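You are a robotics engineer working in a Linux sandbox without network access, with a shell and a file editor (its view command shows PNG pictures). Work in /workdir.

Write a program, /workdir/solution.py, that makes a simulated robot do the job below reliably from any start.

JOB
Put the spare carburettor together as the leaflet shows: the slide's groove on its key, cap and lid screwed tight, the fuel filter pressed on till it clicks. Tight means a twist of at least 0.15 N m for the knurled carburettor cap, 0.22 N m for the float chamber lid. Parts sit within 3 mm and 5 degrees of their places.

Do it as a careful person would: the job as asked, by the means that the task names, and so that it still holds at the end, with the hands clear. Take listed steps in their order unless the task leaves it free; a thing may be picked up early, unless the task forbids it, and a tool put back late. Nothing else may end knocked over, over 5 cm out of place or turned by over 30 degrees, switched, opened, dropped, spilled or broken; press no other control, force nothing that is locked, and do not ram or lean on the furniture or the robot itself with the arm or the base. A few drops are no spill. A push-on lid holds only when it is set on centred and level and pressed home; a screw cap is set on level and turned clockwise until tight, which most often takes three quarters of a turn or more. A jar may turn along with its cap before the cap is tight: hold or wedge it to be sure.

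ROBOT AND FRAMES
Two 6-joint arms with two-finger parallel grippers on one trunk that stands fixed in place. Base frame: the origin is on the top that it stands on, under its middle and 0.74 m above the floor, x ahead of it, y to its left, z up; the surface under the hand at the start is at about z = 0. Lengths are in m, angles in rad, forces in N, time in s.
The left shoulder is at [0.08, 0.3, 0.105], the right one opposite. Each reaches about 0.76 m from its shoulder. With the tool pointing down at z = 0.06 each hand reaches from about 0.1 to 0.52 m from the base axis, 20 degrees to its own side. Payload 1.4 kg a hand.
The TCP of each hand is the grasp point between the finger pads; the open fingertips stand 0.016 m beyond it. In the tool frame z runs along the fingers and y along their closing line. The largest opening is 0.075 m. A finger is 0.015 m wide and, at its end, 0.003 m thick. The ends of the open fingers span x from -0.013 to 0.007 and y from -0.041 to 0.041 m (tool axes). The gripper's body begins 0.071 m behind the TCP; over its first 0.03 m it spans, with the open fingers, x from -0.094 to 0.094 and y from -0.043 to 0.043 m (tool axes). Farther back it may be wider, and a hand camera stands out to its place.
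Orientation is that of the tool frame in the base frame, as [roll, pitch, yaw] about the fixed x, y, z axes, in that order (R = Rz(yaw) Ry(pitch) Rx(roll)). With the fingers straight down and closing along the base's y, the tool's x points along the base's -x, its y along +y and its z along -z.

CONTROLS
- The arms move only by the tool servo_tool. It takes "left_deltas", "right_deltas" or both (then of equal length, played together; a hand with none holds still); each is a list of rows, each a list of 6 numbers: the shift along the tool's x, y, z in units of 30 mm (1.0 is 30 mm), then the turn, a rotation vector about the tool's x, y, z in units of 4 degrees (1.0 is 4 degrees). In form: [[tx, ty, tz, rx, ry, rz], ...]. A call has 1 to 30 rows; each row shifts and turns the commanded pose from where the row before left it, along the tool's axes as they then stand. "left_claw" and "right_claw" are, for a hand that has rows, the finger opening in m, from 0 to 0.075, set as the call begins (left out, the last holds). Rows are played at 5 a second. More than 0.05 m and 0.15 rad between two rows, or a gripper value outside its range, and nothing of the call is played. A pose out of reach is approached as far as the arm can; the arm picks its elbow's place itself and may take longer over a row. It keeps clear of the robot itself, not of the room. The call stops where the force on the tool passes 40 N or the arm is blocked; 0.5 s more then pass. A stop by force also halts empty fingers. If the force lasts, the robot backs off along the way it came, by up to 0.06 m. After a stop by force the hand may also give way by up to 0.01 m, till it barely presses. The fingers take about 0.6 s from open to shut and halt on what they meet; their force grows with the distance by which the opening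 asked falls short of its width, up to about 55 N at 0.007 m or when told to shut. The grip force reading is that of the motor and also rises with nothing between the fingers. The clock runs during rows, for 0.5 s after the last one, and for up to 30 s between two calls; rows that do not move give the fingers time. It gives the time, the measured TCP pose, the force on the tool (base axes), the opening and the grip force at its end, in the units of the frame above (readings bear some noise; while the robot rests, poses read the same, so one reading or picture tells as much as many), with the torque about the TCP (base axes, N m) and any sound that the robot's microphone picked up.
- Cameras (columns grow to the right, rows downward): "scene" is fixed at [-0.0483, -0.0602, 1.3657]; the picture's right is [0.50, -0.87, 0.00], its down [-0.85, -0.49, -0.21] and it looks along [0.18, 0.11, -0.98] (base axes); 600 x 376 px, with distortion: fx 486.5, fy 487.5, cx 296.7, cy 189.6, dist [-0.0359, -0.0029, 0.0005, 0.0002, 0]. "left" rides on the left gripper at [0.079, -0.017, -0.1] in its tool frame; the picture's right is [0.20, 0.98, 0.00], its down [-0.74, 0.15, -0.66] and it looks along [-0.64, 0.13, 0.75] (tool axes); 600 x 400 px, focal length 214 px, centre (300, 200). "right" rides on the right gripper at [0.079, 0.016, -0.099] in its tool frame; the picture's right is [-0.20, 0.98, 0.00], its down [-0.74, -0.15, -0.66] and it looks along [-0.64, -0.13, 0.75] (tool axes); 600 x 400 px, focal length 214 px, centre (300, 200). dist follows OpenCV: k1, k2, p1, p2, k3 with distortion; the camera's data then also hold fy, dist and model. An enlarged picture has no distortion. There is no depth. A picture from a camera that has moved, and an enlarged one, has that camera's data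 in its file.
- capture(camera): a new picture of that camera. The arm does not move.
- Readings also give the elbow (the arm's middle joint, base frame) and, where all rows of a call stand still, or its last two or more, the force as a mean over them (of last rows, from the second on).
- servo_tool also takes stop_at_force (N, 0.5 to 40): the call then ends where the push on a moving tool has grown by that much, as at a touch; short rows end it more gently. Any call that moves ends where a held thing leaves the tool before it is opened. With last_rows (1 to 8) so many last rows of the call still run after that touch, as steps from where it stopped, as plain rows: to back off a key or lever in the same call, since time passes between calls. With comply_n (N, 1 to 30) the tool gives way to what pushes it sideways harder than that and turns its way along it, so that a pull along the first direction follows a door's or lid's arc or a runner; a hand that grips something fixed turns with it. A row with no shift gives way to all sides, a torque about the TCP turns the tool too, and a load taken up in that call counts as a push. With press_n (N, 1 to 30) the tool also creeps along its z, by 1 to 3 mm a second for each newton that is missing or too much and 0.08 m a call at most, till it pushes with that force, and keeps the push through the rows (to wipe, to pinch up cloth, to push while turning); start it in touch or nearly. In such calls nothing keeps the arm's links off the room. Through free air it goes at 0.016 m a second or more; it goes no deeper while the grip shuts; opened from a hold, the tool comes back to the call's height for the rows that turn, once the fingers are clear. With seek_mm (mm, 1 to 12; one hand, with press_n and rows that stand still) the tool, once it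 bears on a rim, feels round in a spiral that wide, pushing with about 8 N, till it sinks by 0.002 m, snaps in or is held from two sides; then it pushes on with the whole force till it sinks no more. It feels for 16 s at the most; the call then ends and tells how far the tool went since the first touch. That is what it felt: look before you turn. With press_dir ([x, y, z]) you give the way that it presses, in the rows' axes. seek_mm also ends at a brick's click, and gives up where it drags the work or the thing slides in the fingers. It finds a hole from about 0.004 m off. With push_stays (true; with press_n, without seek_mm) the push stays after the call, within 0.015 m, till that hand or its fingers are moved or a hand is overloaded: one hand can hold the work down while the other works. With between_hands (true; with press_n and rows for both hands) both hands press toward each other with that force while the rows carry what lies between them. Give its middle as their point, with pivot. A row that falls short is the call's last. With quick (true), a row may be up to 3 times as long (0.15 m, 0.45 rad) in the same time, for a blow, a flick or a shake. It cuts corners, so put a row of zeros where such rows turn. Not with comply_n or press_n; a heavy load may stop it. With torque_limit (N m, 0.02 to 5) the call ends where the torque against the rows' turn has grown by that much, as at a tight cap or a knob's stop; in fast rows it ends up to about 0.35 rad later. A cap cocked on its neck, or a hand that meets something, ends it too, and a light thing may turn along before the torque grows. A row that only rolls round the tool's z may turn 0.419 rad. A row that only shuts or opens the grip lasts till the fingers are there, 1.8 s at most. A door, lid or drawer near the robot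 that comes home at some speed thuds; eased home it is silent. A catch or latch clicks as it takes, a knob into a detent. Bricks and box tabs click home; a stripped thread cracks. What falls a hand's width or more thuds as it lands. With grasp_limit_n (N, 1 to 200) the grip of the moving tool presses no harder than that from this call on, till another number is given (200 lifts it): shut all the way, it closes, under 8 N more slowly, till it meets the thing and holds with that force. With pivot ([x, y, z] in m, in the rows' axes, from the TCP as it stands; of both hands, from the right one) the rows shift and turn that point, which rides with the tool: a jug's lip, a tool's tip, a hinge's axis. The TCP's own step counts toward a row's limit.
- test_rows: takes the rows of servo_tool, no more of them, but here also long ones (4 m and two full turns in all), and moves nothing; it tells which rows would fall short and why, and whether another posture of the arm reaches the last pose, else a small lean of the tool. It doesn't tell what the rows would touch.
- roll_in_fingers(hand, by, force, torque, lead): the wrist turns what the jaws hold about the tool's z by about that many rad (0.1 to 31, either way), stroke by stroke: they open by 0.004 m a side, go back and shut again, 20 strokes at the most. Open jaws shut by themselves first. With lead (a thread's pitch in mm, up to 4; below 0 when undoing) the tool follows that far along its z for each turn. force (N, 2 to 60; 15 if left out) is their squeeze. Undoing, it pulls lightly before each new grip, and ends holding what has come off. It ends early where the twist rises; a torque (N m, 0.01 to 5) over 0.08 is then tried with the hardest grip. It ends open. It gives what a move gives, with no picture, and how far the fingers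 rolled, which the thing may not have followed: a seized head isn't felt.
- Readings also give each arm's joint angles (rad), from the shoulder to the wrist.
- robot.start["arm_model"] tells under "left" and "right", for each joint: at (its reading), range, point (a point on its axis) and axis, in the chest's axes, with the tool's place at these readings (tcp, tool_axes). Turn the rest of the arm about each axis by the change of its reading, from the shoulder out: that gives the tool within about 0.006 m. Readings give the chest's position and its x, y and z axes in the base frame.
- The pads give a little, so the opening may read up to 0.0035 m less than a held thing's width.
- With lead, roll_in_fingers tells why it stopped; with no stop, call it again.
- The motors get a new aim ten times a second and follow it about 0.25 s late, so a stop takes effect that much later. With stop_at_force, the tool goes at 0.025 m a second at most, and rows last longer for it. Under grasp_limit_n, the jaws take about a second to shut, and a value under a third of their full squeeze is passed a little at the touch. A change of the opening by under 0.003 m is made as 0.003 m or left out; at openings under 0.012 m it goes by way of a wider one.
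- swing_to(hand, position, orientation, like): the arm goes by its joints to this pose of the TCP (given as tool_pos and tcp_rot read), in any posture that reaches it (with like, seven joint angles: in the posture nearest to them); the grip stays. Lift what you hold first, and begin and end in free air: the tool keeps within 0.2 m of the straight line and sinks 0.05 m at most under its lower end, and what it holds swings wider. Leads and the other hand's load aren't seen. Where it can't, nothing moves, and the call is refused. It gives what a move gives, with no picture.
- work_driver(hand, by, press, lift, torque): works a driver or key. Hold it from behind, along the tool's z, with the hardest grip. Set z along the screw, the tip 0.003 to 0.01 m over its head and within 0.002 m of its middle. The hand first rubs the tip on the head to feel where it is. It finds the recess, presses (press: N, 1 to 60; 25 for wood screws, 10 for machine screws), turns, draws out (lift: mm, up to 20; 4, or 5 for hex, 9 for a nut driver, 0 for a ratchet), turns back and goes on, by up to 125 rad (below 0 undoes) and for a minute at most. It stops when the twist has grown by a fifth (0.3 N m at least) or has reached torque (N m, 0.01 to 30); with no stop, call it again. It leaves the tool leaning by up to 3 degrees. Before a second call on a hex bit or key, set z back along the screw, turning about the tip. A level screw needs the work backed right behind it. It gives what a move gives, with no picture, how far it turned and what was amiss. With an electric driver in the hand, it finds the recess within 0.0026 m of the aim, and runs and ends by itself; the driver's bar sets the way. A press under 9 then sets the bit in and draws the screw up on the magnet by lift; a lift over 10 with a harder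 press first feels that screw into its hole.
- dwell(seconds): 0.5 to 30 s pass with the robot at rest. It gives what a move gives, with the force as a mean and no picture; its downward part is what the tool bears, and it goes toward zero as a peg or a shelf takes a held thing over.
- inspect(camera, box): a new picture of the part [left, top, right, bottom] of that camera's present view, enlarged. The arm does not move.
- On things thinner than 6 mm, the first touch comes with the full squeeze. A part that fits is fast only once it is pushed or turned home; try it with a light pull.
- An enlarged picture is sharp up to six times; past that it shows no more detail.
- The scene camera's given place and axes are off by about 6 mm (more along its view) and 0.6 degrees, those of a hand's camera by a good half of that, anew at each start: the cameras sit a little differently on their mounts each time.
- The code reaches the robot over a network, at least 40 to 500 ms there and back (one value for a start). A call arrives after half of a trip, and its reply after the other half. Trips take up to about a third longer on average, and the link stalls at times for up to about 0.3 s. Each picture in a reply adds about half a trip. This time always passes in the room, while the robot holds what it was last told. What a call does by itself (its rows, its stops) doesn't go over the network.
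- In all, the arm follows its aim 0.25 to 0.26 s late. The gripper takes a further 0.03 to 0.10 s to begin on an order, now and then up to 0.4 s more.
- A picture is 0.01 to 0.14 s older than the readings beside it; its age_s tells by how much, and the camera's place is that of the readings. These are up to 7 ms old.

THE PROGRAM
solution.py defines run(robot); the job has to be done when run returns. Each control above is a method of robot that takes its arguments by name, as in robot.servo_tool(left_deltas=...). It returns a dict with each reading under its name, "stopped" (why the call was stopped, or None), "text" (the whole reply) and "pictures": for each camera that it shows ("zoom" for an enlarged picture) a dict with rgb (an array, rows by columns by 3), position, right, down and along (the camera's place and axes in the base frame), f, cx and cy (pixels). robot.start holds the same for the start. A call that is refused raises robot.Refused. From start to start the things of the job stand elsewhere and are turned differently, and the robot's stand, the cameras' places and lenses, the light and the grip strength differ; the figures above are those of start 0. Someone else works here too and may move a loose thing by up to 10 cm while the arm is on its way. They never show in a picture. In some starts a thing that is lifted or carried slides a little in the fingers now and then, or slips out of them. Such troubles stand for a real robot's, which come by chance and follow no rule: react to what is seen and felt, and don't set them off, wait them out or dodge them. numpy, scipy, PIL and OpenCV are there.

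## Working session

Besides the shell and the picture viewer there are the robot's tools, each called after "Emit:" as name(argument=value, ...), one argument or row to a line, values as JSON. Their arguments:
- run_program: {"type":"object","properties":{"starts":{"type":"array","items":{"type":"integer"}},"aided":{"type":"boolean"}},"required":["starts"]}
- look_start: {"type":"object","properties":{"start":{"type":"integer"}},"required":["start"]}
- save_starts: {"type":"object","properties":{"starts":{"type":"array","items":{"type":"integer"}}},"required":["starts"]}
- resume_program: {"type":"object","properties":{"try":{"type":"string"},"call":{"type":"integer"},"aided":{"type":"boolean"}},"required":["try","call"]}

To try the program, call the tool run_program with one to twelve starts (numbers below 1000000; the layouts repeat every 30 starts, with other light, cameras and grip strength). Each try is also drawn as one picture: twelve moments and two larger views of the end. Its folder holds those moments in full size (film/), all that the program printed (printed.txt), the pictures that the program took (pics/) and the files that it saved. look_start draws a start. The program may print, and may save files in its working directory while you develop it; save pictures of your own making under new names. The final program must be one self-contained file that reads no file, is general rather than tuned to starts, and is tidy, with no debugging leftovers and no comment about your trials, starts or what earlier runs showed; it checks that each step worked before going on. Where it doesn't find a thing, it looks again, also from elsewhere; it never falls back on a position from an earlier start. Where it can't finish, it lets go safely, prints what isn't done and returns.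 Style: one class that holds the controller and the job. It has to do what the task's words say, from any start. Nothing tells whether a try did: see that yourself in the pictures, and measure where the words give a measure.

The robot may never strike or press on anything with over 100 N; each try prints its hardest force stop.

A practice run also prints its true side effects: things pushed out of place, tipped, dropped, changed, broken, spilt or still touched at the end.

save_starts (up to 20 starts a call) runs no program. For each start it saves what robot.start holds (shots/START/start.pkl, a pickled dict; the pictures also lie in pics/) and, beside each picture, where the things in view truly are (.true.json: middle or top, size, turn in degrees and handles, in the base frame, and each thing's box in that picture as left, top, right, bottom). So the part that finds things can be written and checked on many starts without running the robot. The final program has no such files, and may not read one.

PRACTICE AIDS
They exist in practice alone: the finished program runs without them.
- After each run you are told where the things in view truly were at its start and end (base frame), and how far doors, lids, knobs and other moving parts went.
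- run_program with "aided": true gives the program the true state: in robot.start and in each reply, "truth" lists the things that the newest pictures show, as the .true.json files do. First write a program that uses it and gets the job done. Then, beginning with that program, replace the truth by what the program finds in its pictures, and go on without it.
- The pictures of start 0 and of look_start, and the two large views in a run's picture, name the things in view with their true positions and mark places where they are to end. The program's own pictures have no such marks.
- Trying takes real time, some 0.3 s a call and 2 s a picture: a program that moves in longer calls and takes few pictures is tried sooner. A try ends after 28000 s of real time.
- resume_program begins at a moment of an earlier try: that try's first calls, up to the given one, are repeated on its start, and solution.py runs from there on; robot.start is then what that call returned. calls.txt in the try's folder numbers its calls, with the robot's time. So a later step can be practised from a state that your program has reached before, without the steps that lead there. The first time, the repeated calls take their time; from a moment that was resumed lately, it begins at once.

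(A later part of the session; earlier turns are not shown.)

View /workdir/v/p0.png

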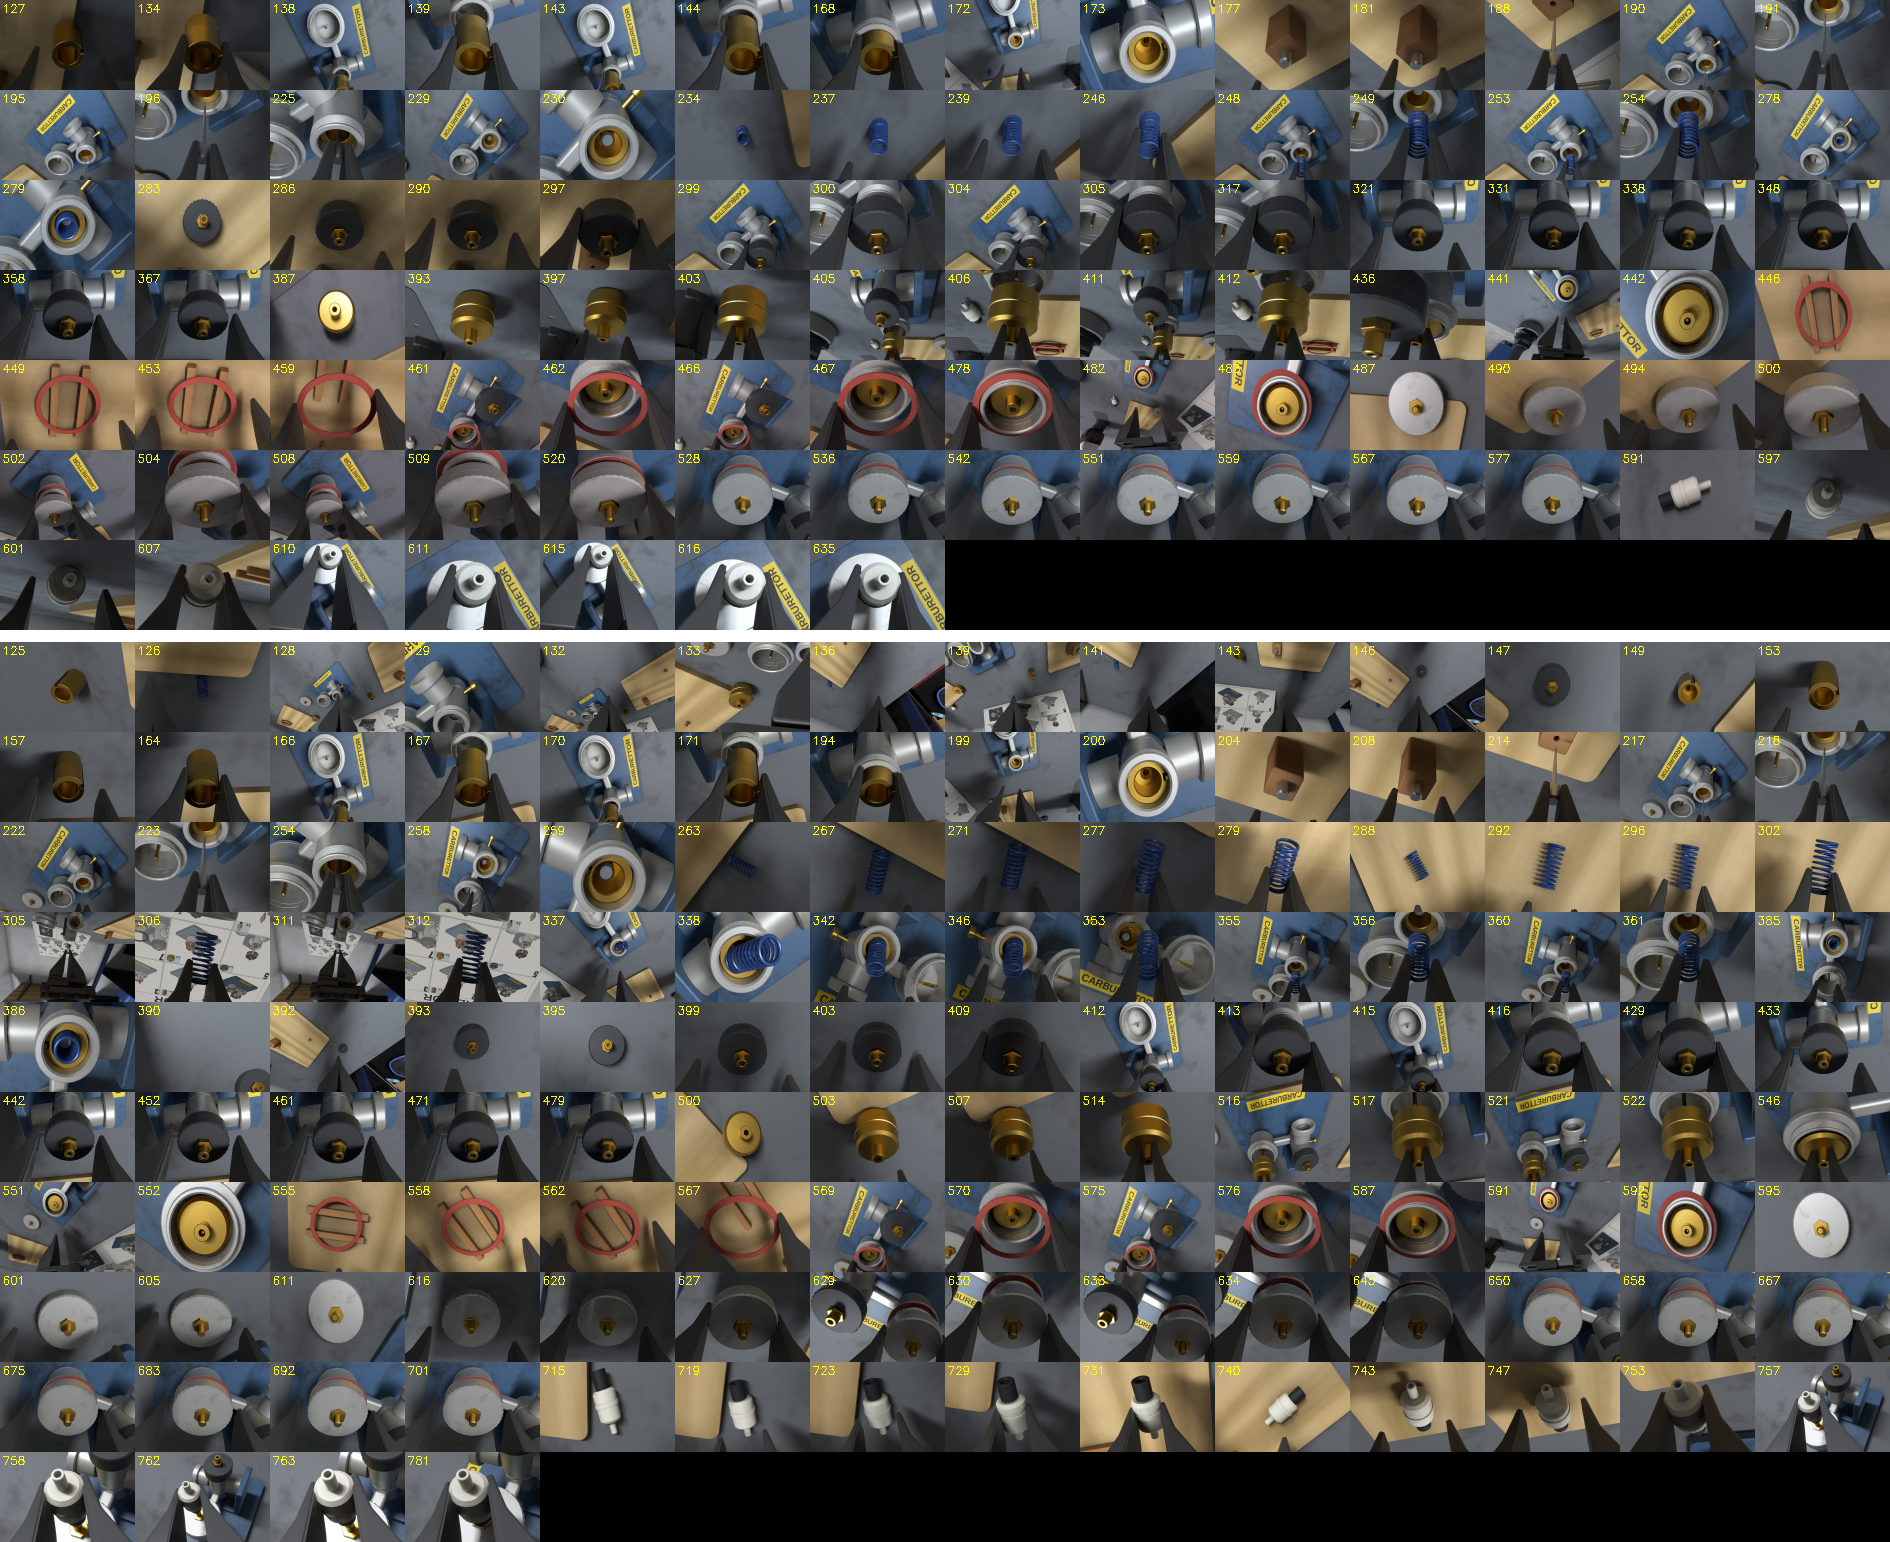

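View /workdir/v/p1.png

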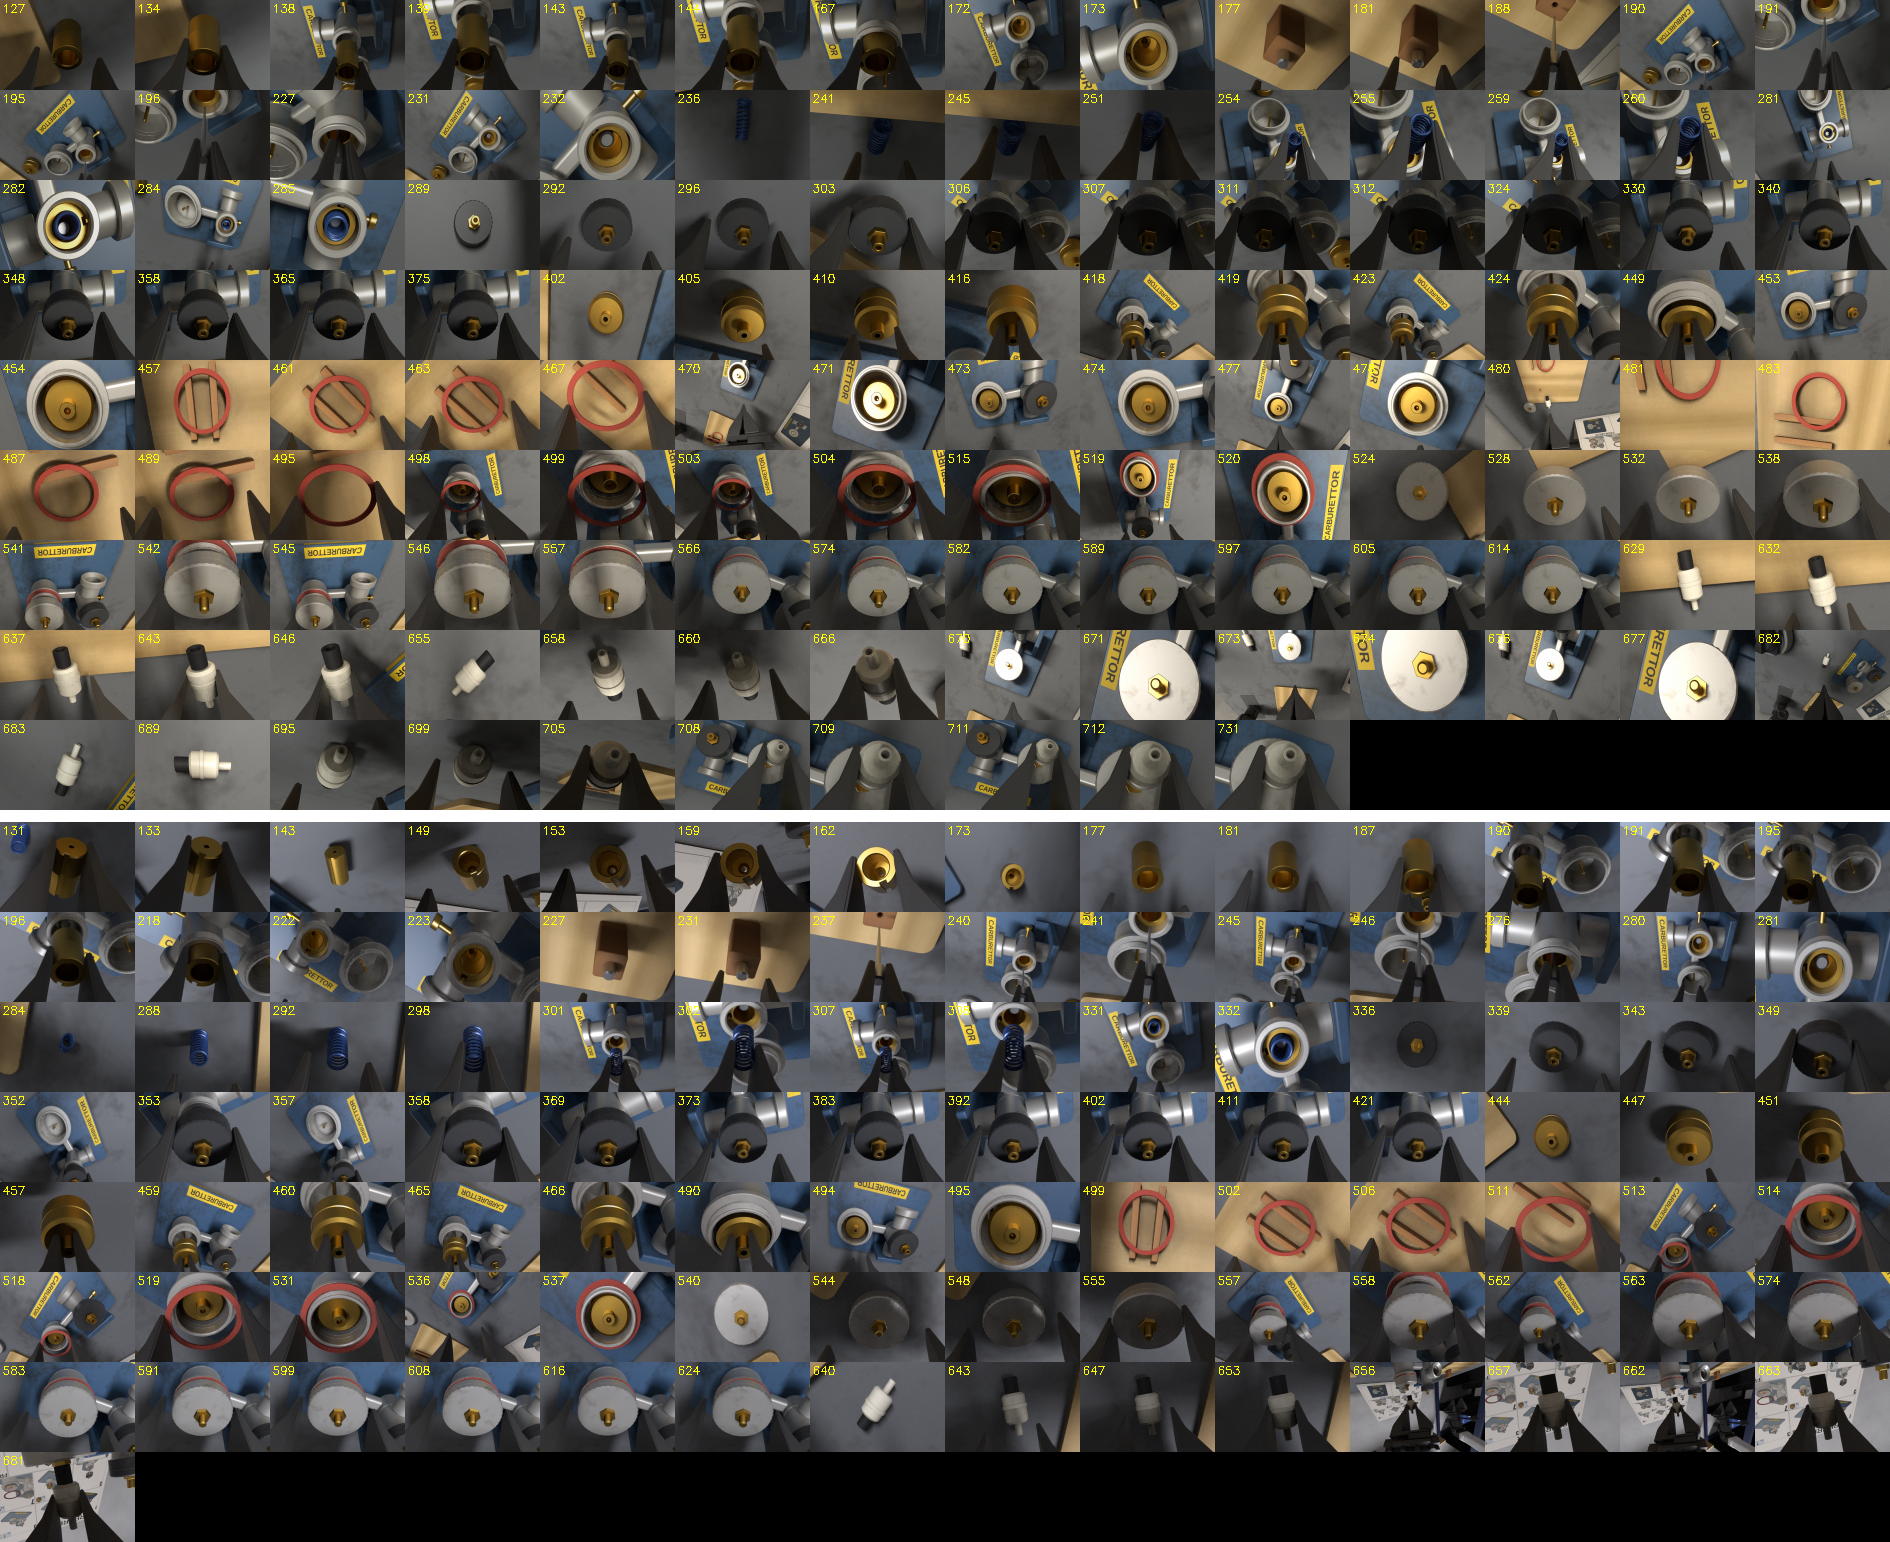

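View /workdir/v/p2.png

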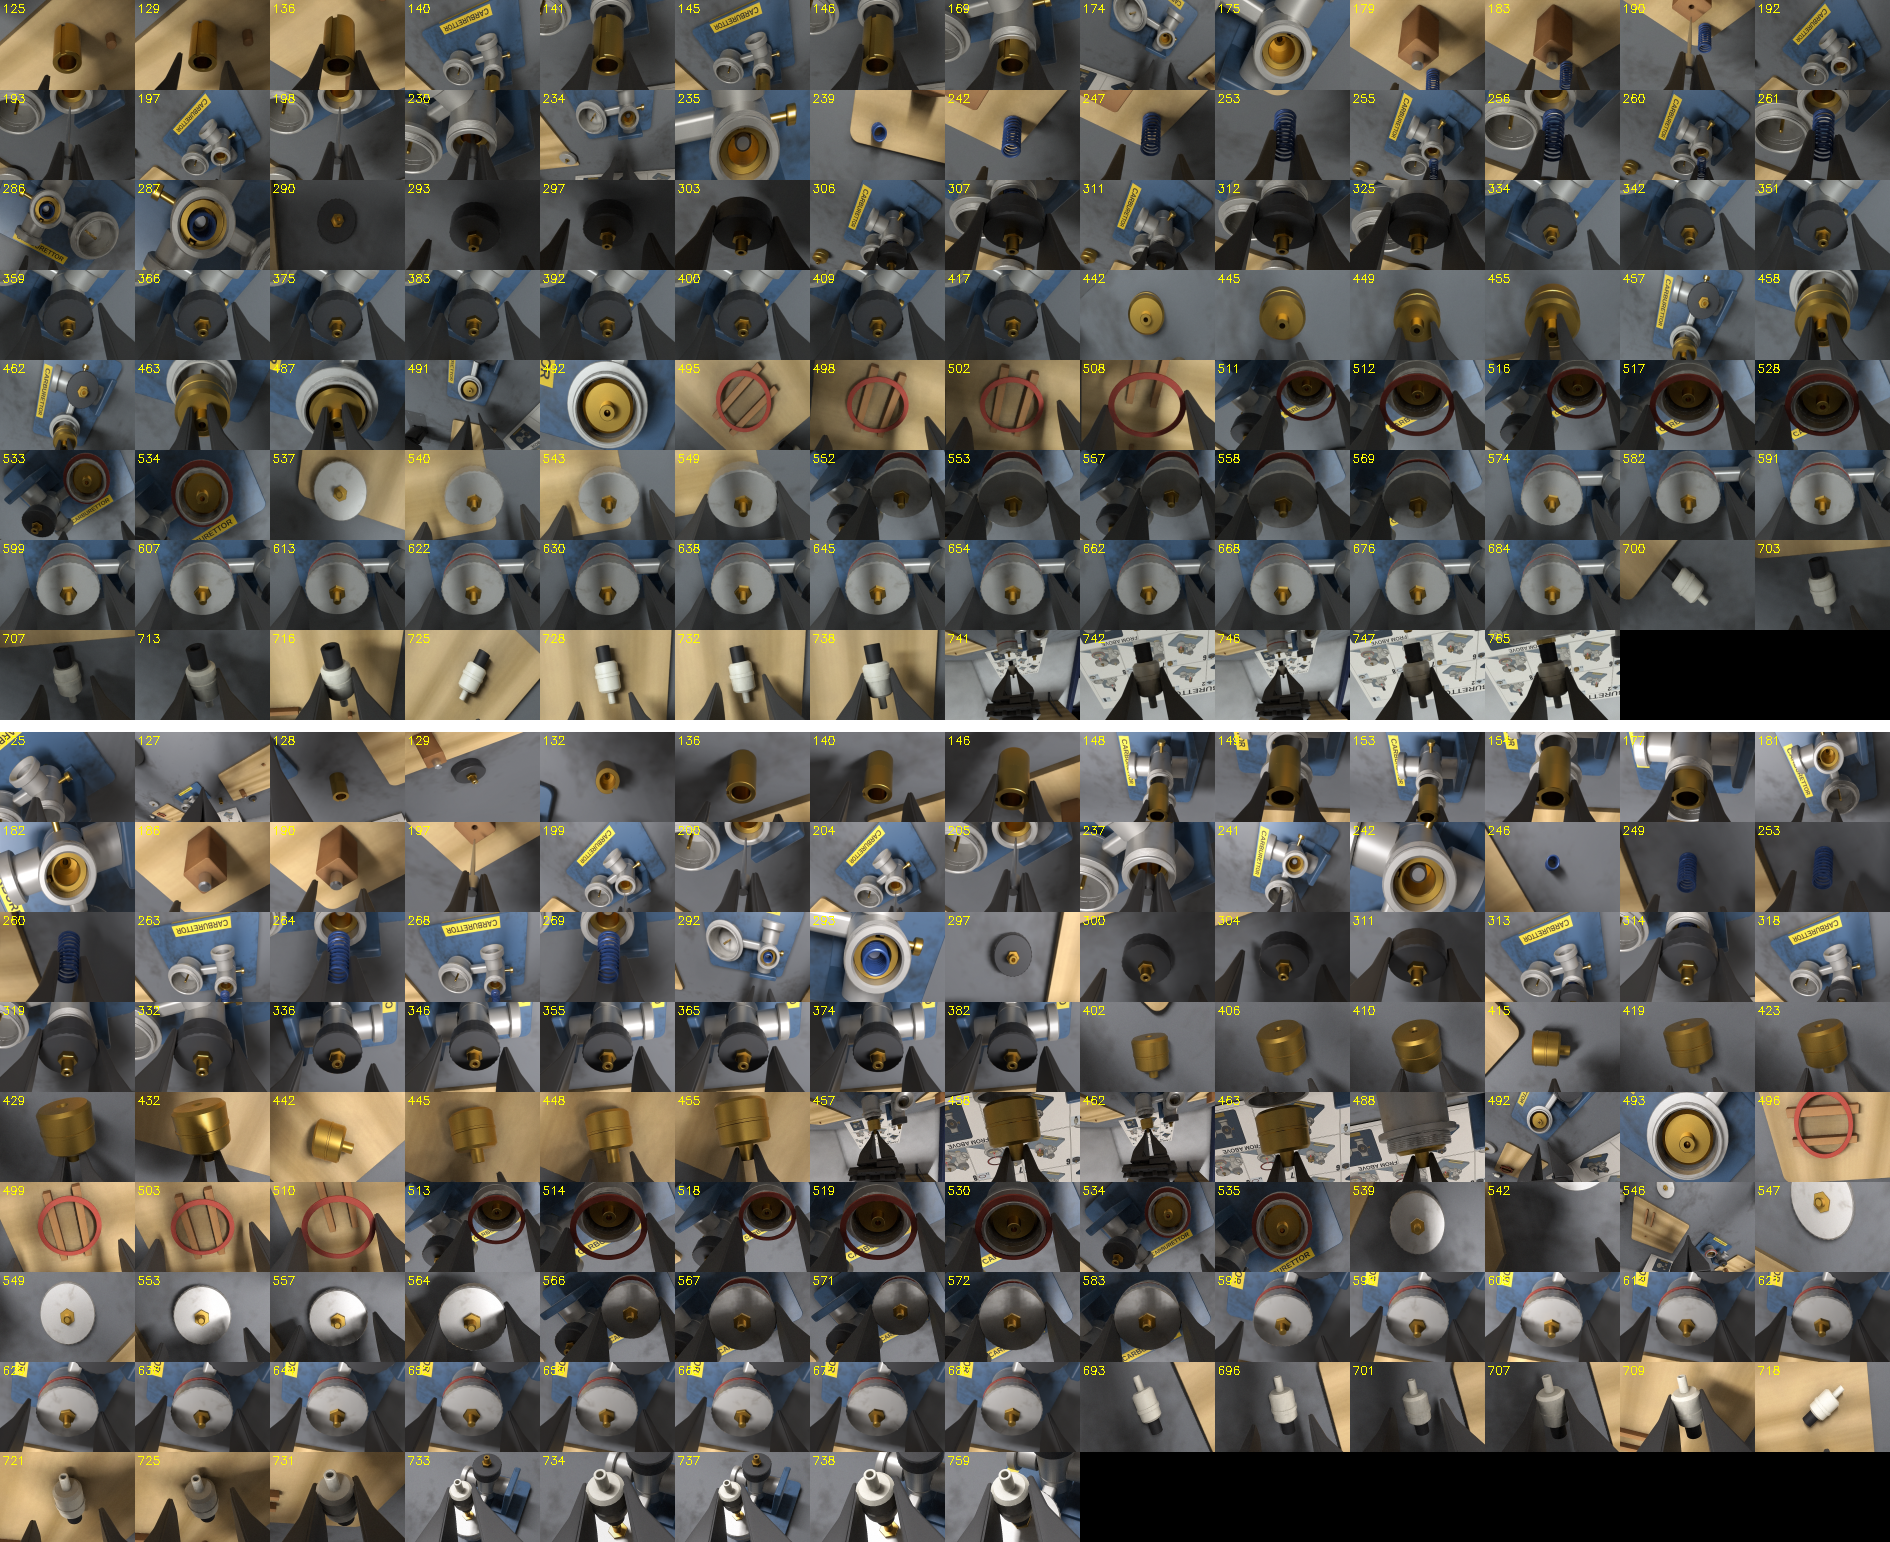

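View /workdir/v/p3.png

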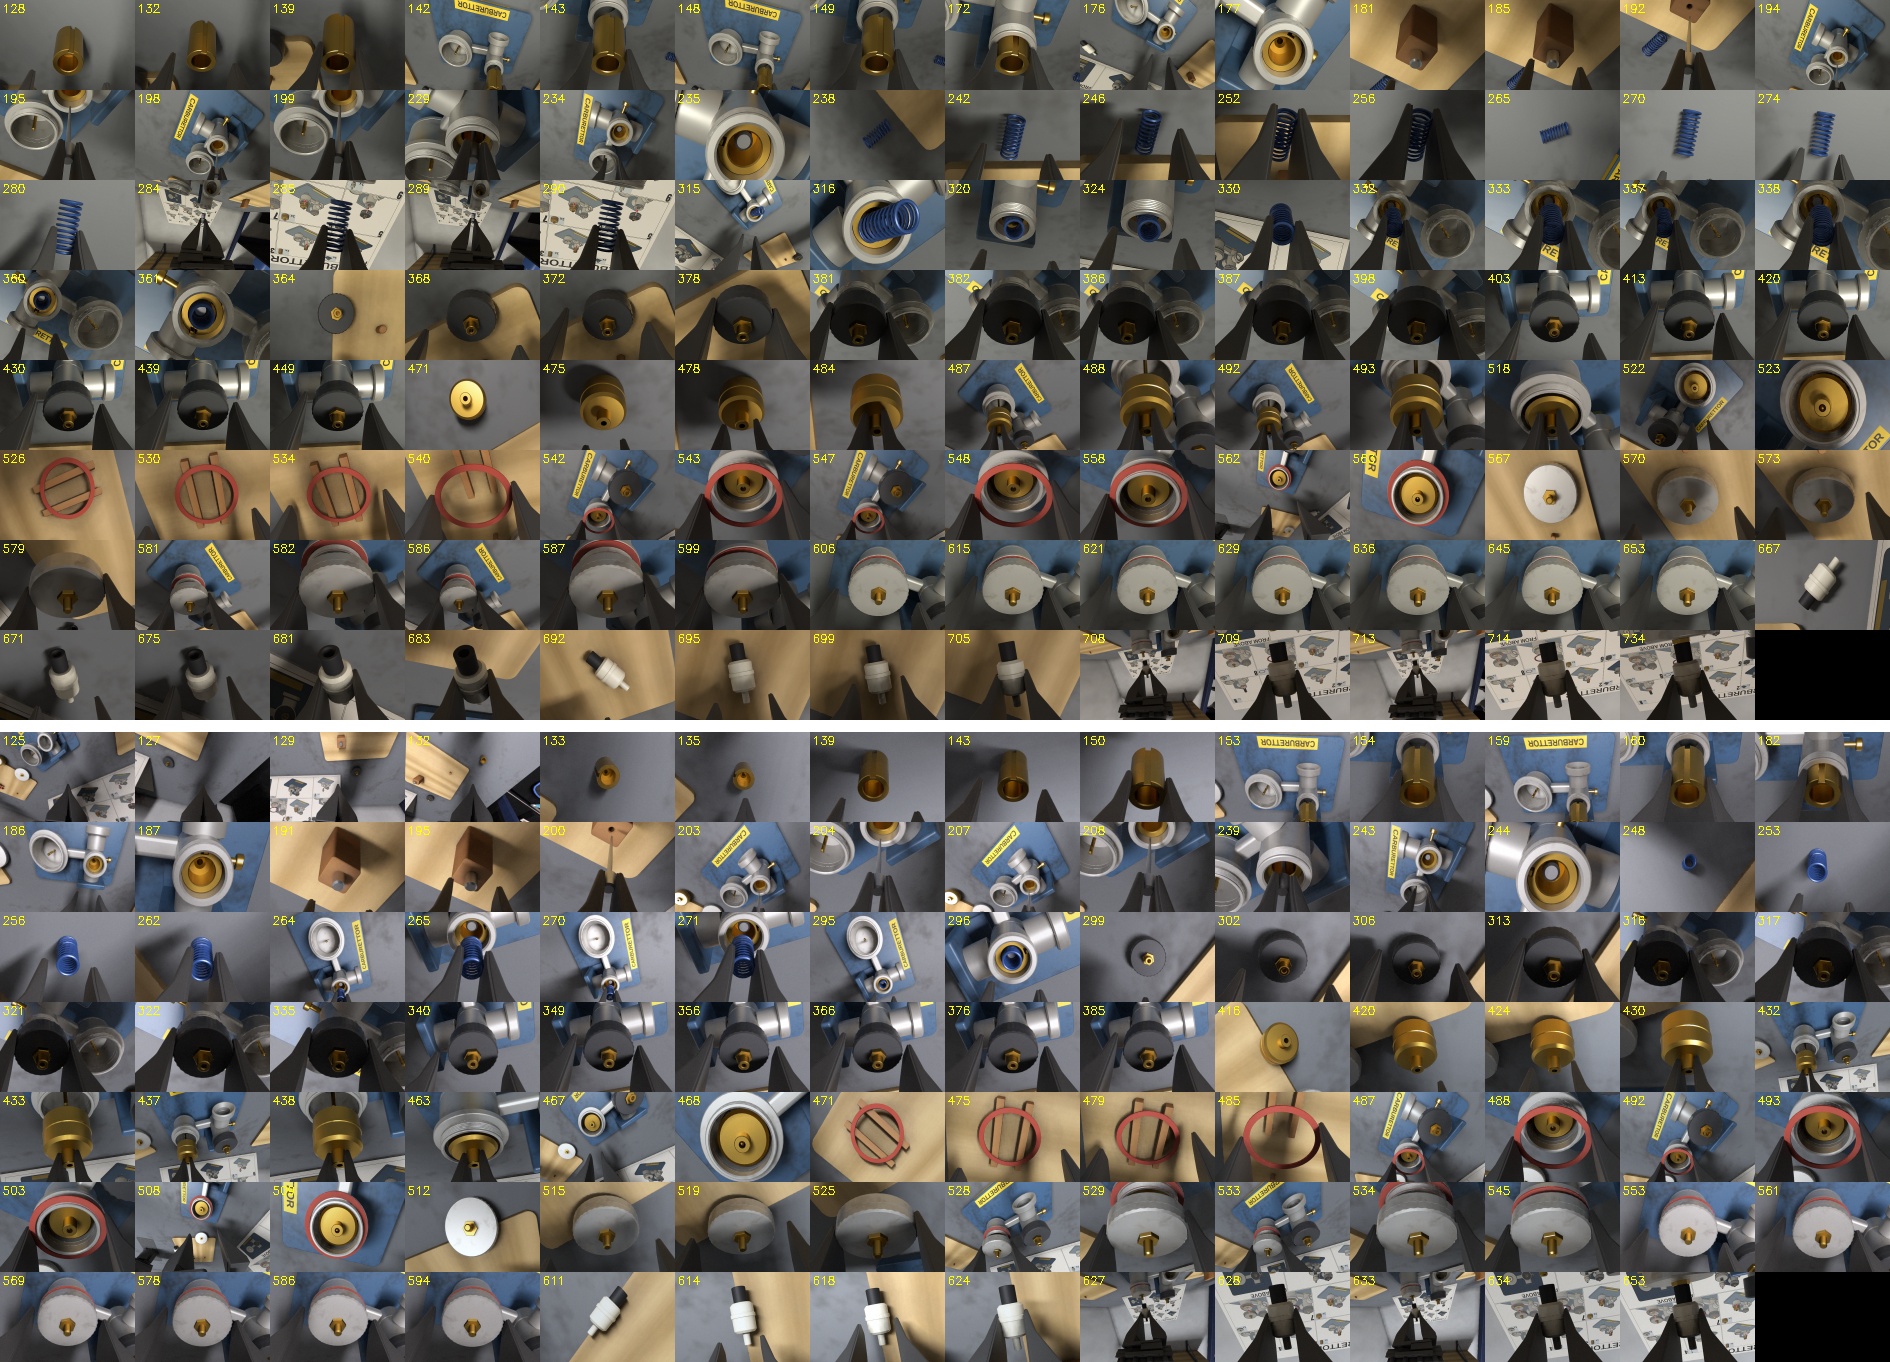

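View /workdir/v/p4.png

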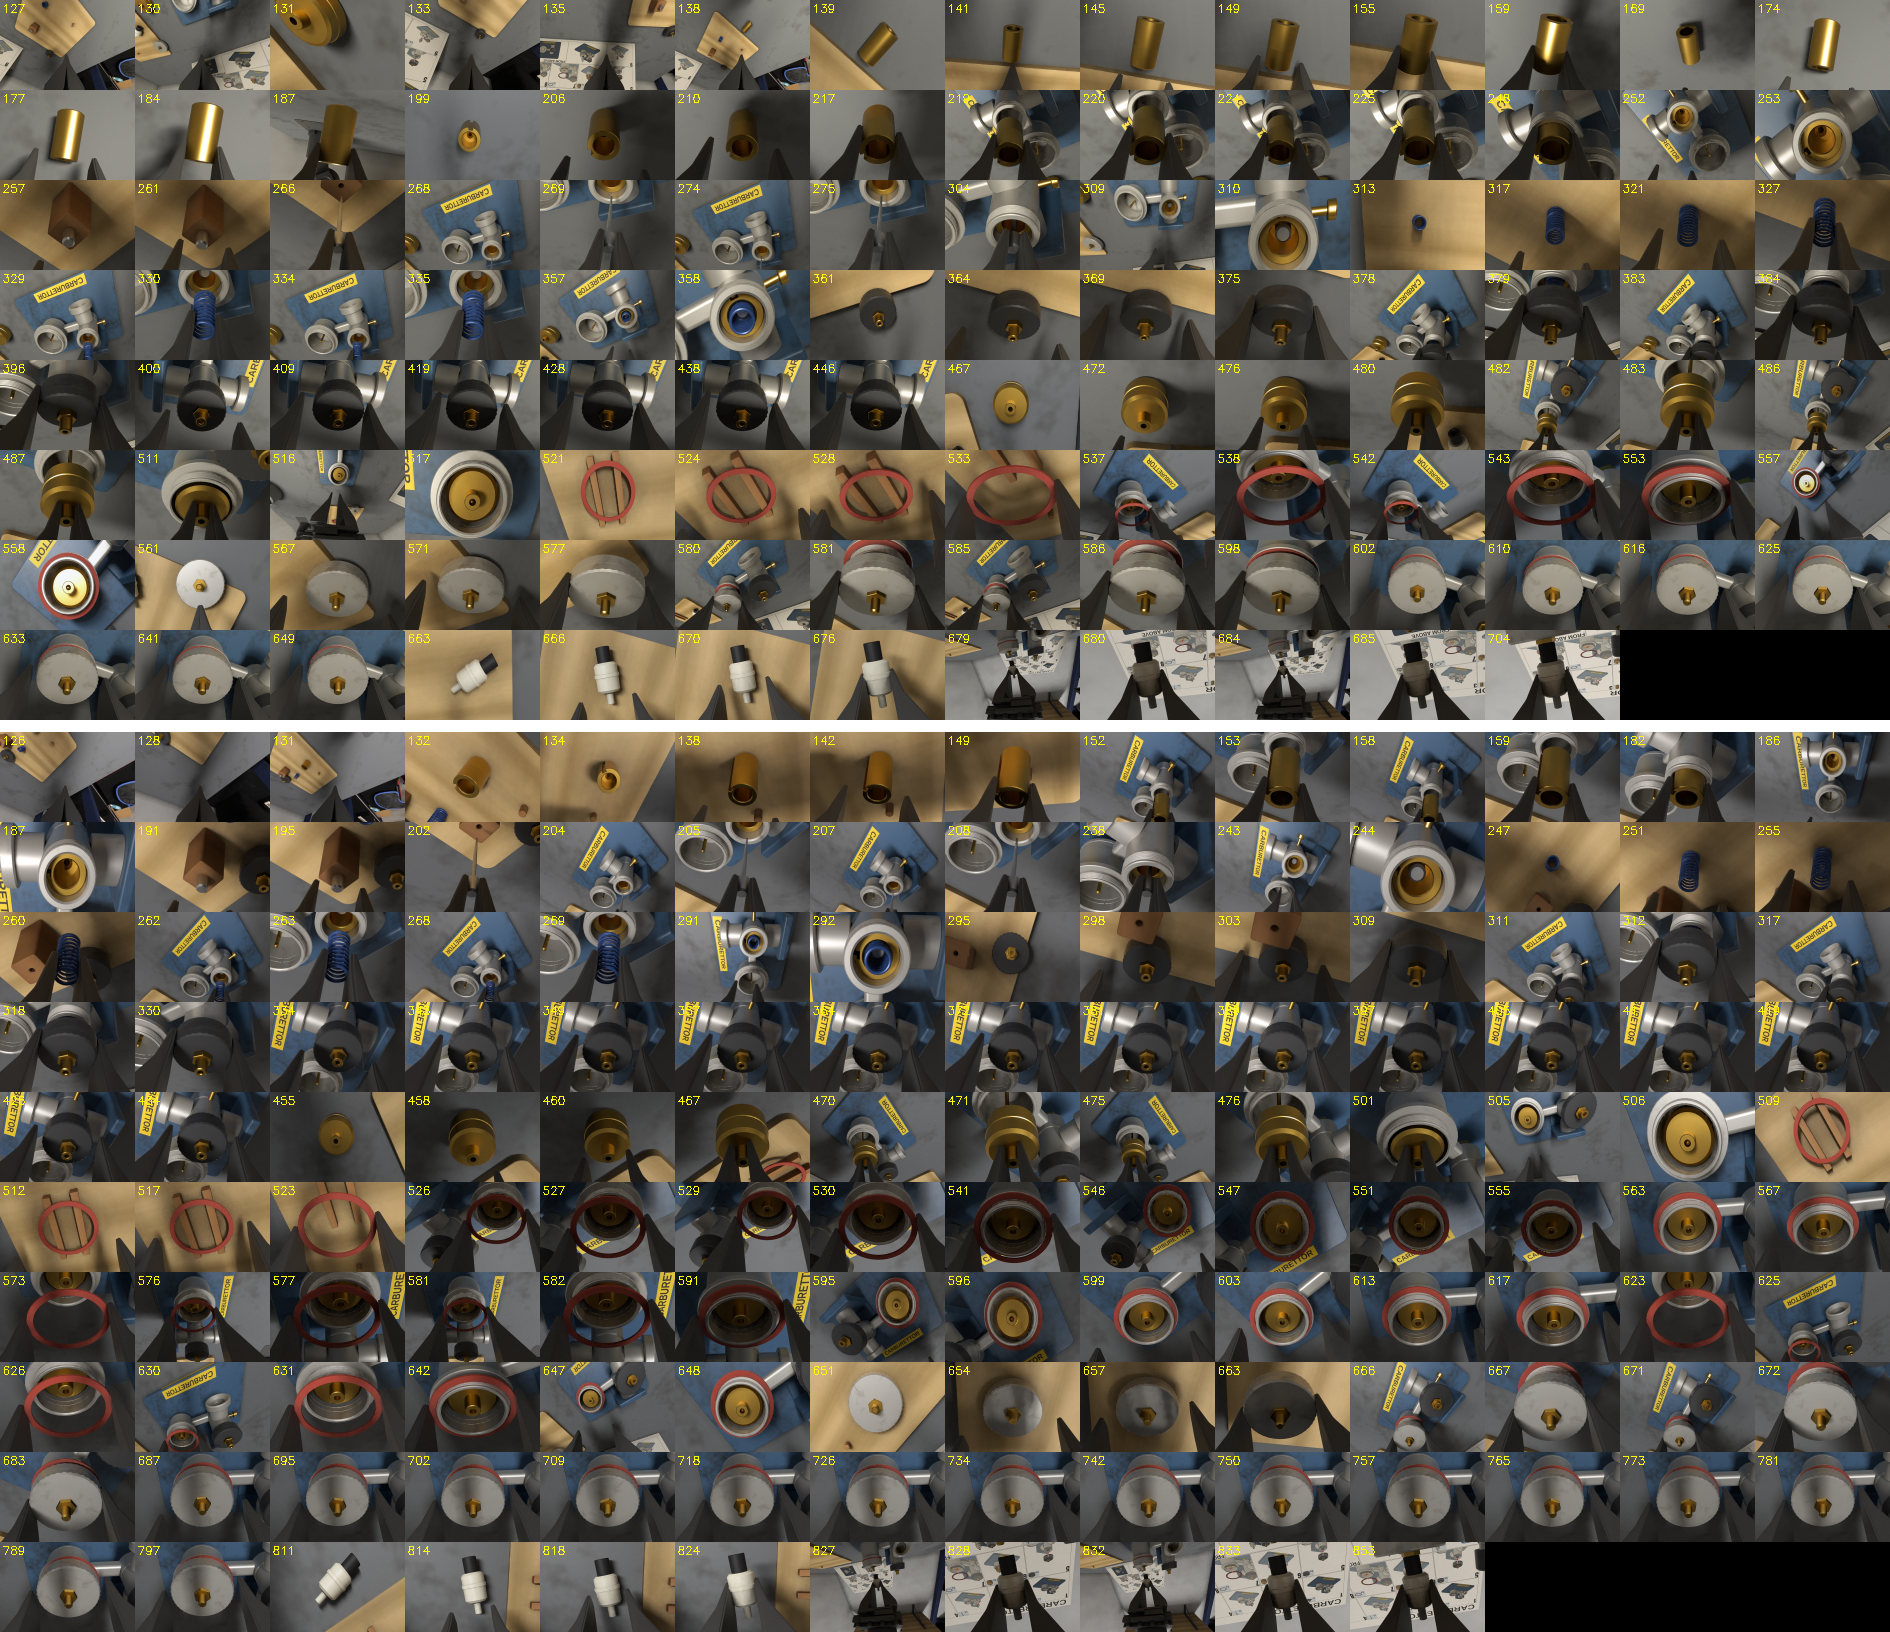

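```bash
cd /workdir && for d in runs/05[56]_start*; do cmp solution.py $d/solution.py || echo DIFF $d; done; python3 lint.py; grep -n "^class \|^def \|^import \|^from " solution.py; grep -n -i -E "debug|truth|trial|earlier run|start [0-9]|pickle|imwrite|\bopen\(" solution.py; echo checked
```

```text
unused top []
['Assembler']
unused methods ['__init__']
self attrs {'robot', 'arms', 'active', 'HANDS', 'state', 'fitted', 'body', 'things', 'last_seen'}
colour_share unused {'inner'}
body_in unused {'self'}
screw_tool unused {'self'}
5:import cv2
6:import numpy as np
7:from scipy.sparse.csgraph import dijkstra
8:from scipy.spatial import ConvexHull
9:from scipy.spatial.transform import Rotation
20:def pose(p=(0, 0, 0), R=np.eye(3)):
27:def shift(x=0, y=0, z=0):
31:def turn(axis, angle):
38:def from_six(v):
45:def to_six(T):
50:def place(T, P):
55:def wrap(angle):
59:def unit(v):
63:def ring(radius, z, n=24):
68:def tilt_of(T):
72:def steps(A, B, length, angle):
79:def best(fits):
84:def grid(*axes):
102:def build_arm(model, chest):
122:def tool_at(arm, q, errors=None):
136:def angles_of(arm, T):
154:def base_of(arm):
159:def solve(arm, T):
169:def upper_arm(arm, q):
176:def own_room(arm, q, P):
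186:def joint_room(arm, q):
190:def fit_errors(arm, sightings):
211:def shape(rings=(), walls=(), lines=(), tubes=(), hulls=()):
225:def join(*pieces):
231:def corners(xs, ys, zs):
235:def chain(points):
239:def hidden(solid, P, eye, slack=0.25):
262:def outline(thing, eye, spacing):
292:def make_view(picture, camera, cover):
299:def project(view, P):
304:def ground(view, uv, z):
312:def sample(image, uv):
317:def in_sight(view, P):
323:def edges_in(view, thing, T, spacing):
333:def nearest_edge(view, uv, normals, sigma):
351:def edge_terms(view, thing, T, sigma, spacing):
364:def match(view, thing, T, sigma, spacing):
370:def fit_edges(views, thing, T, sigmas, leeway=(20, 20, 20, .3, .3, .3), spacing=1.0):
393:def edge_maps(view, pixels):
405:def slide_about(view, thing, guesses, reach, grain=0.6):
439:def finger_points(cuts, gap, side, across=2):
444:def gripper_cover(gap):
450:def finger_edges(gap):
459:def gripper_points(gap):
473:def clearance(solid, P):
516:def hues(view):
525:def patches(mask, least):
532:def mask_view(view, pixels):
538:def plate_pixels(view, near):
648:def grasps_of(name):
654:def reversed_of(name, T):
659:def seat_of(name, z=None):
664:def resting(name, tilt, heading=0.0):
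672:def levelled(T):
677:def hull_points(thing):
682:def seen_from(T, view):
687:def behind(view, *pieces):
692:def spring_overlap(view, T):
700:def fit_part(view, thing, T, sigmas, leeway, inner=np.eye(4)):
706:def fit_held(view, thing, tool, grip, slender):
732:def fit_on_site(view, name, body):
750:def open_table(view, solid):
759:def find_boards(views, solid):
785:def find_leaflet(views, solid, beyond):
805:def colour_mask(view, name):
820:def spring_view(view, near):
828:def outline_spots(view, shown, name):
839:def colour_spots(view, shown, name):
851:def oriented(view, T):
863:def support(flats, point):
868:def bedded(name, T, eye, flats):
878:def recognise(view, name, spot, flats):
904:def colour_share(view, name, T):
915:class Assembler:
1878:def run(robot):
checked
```

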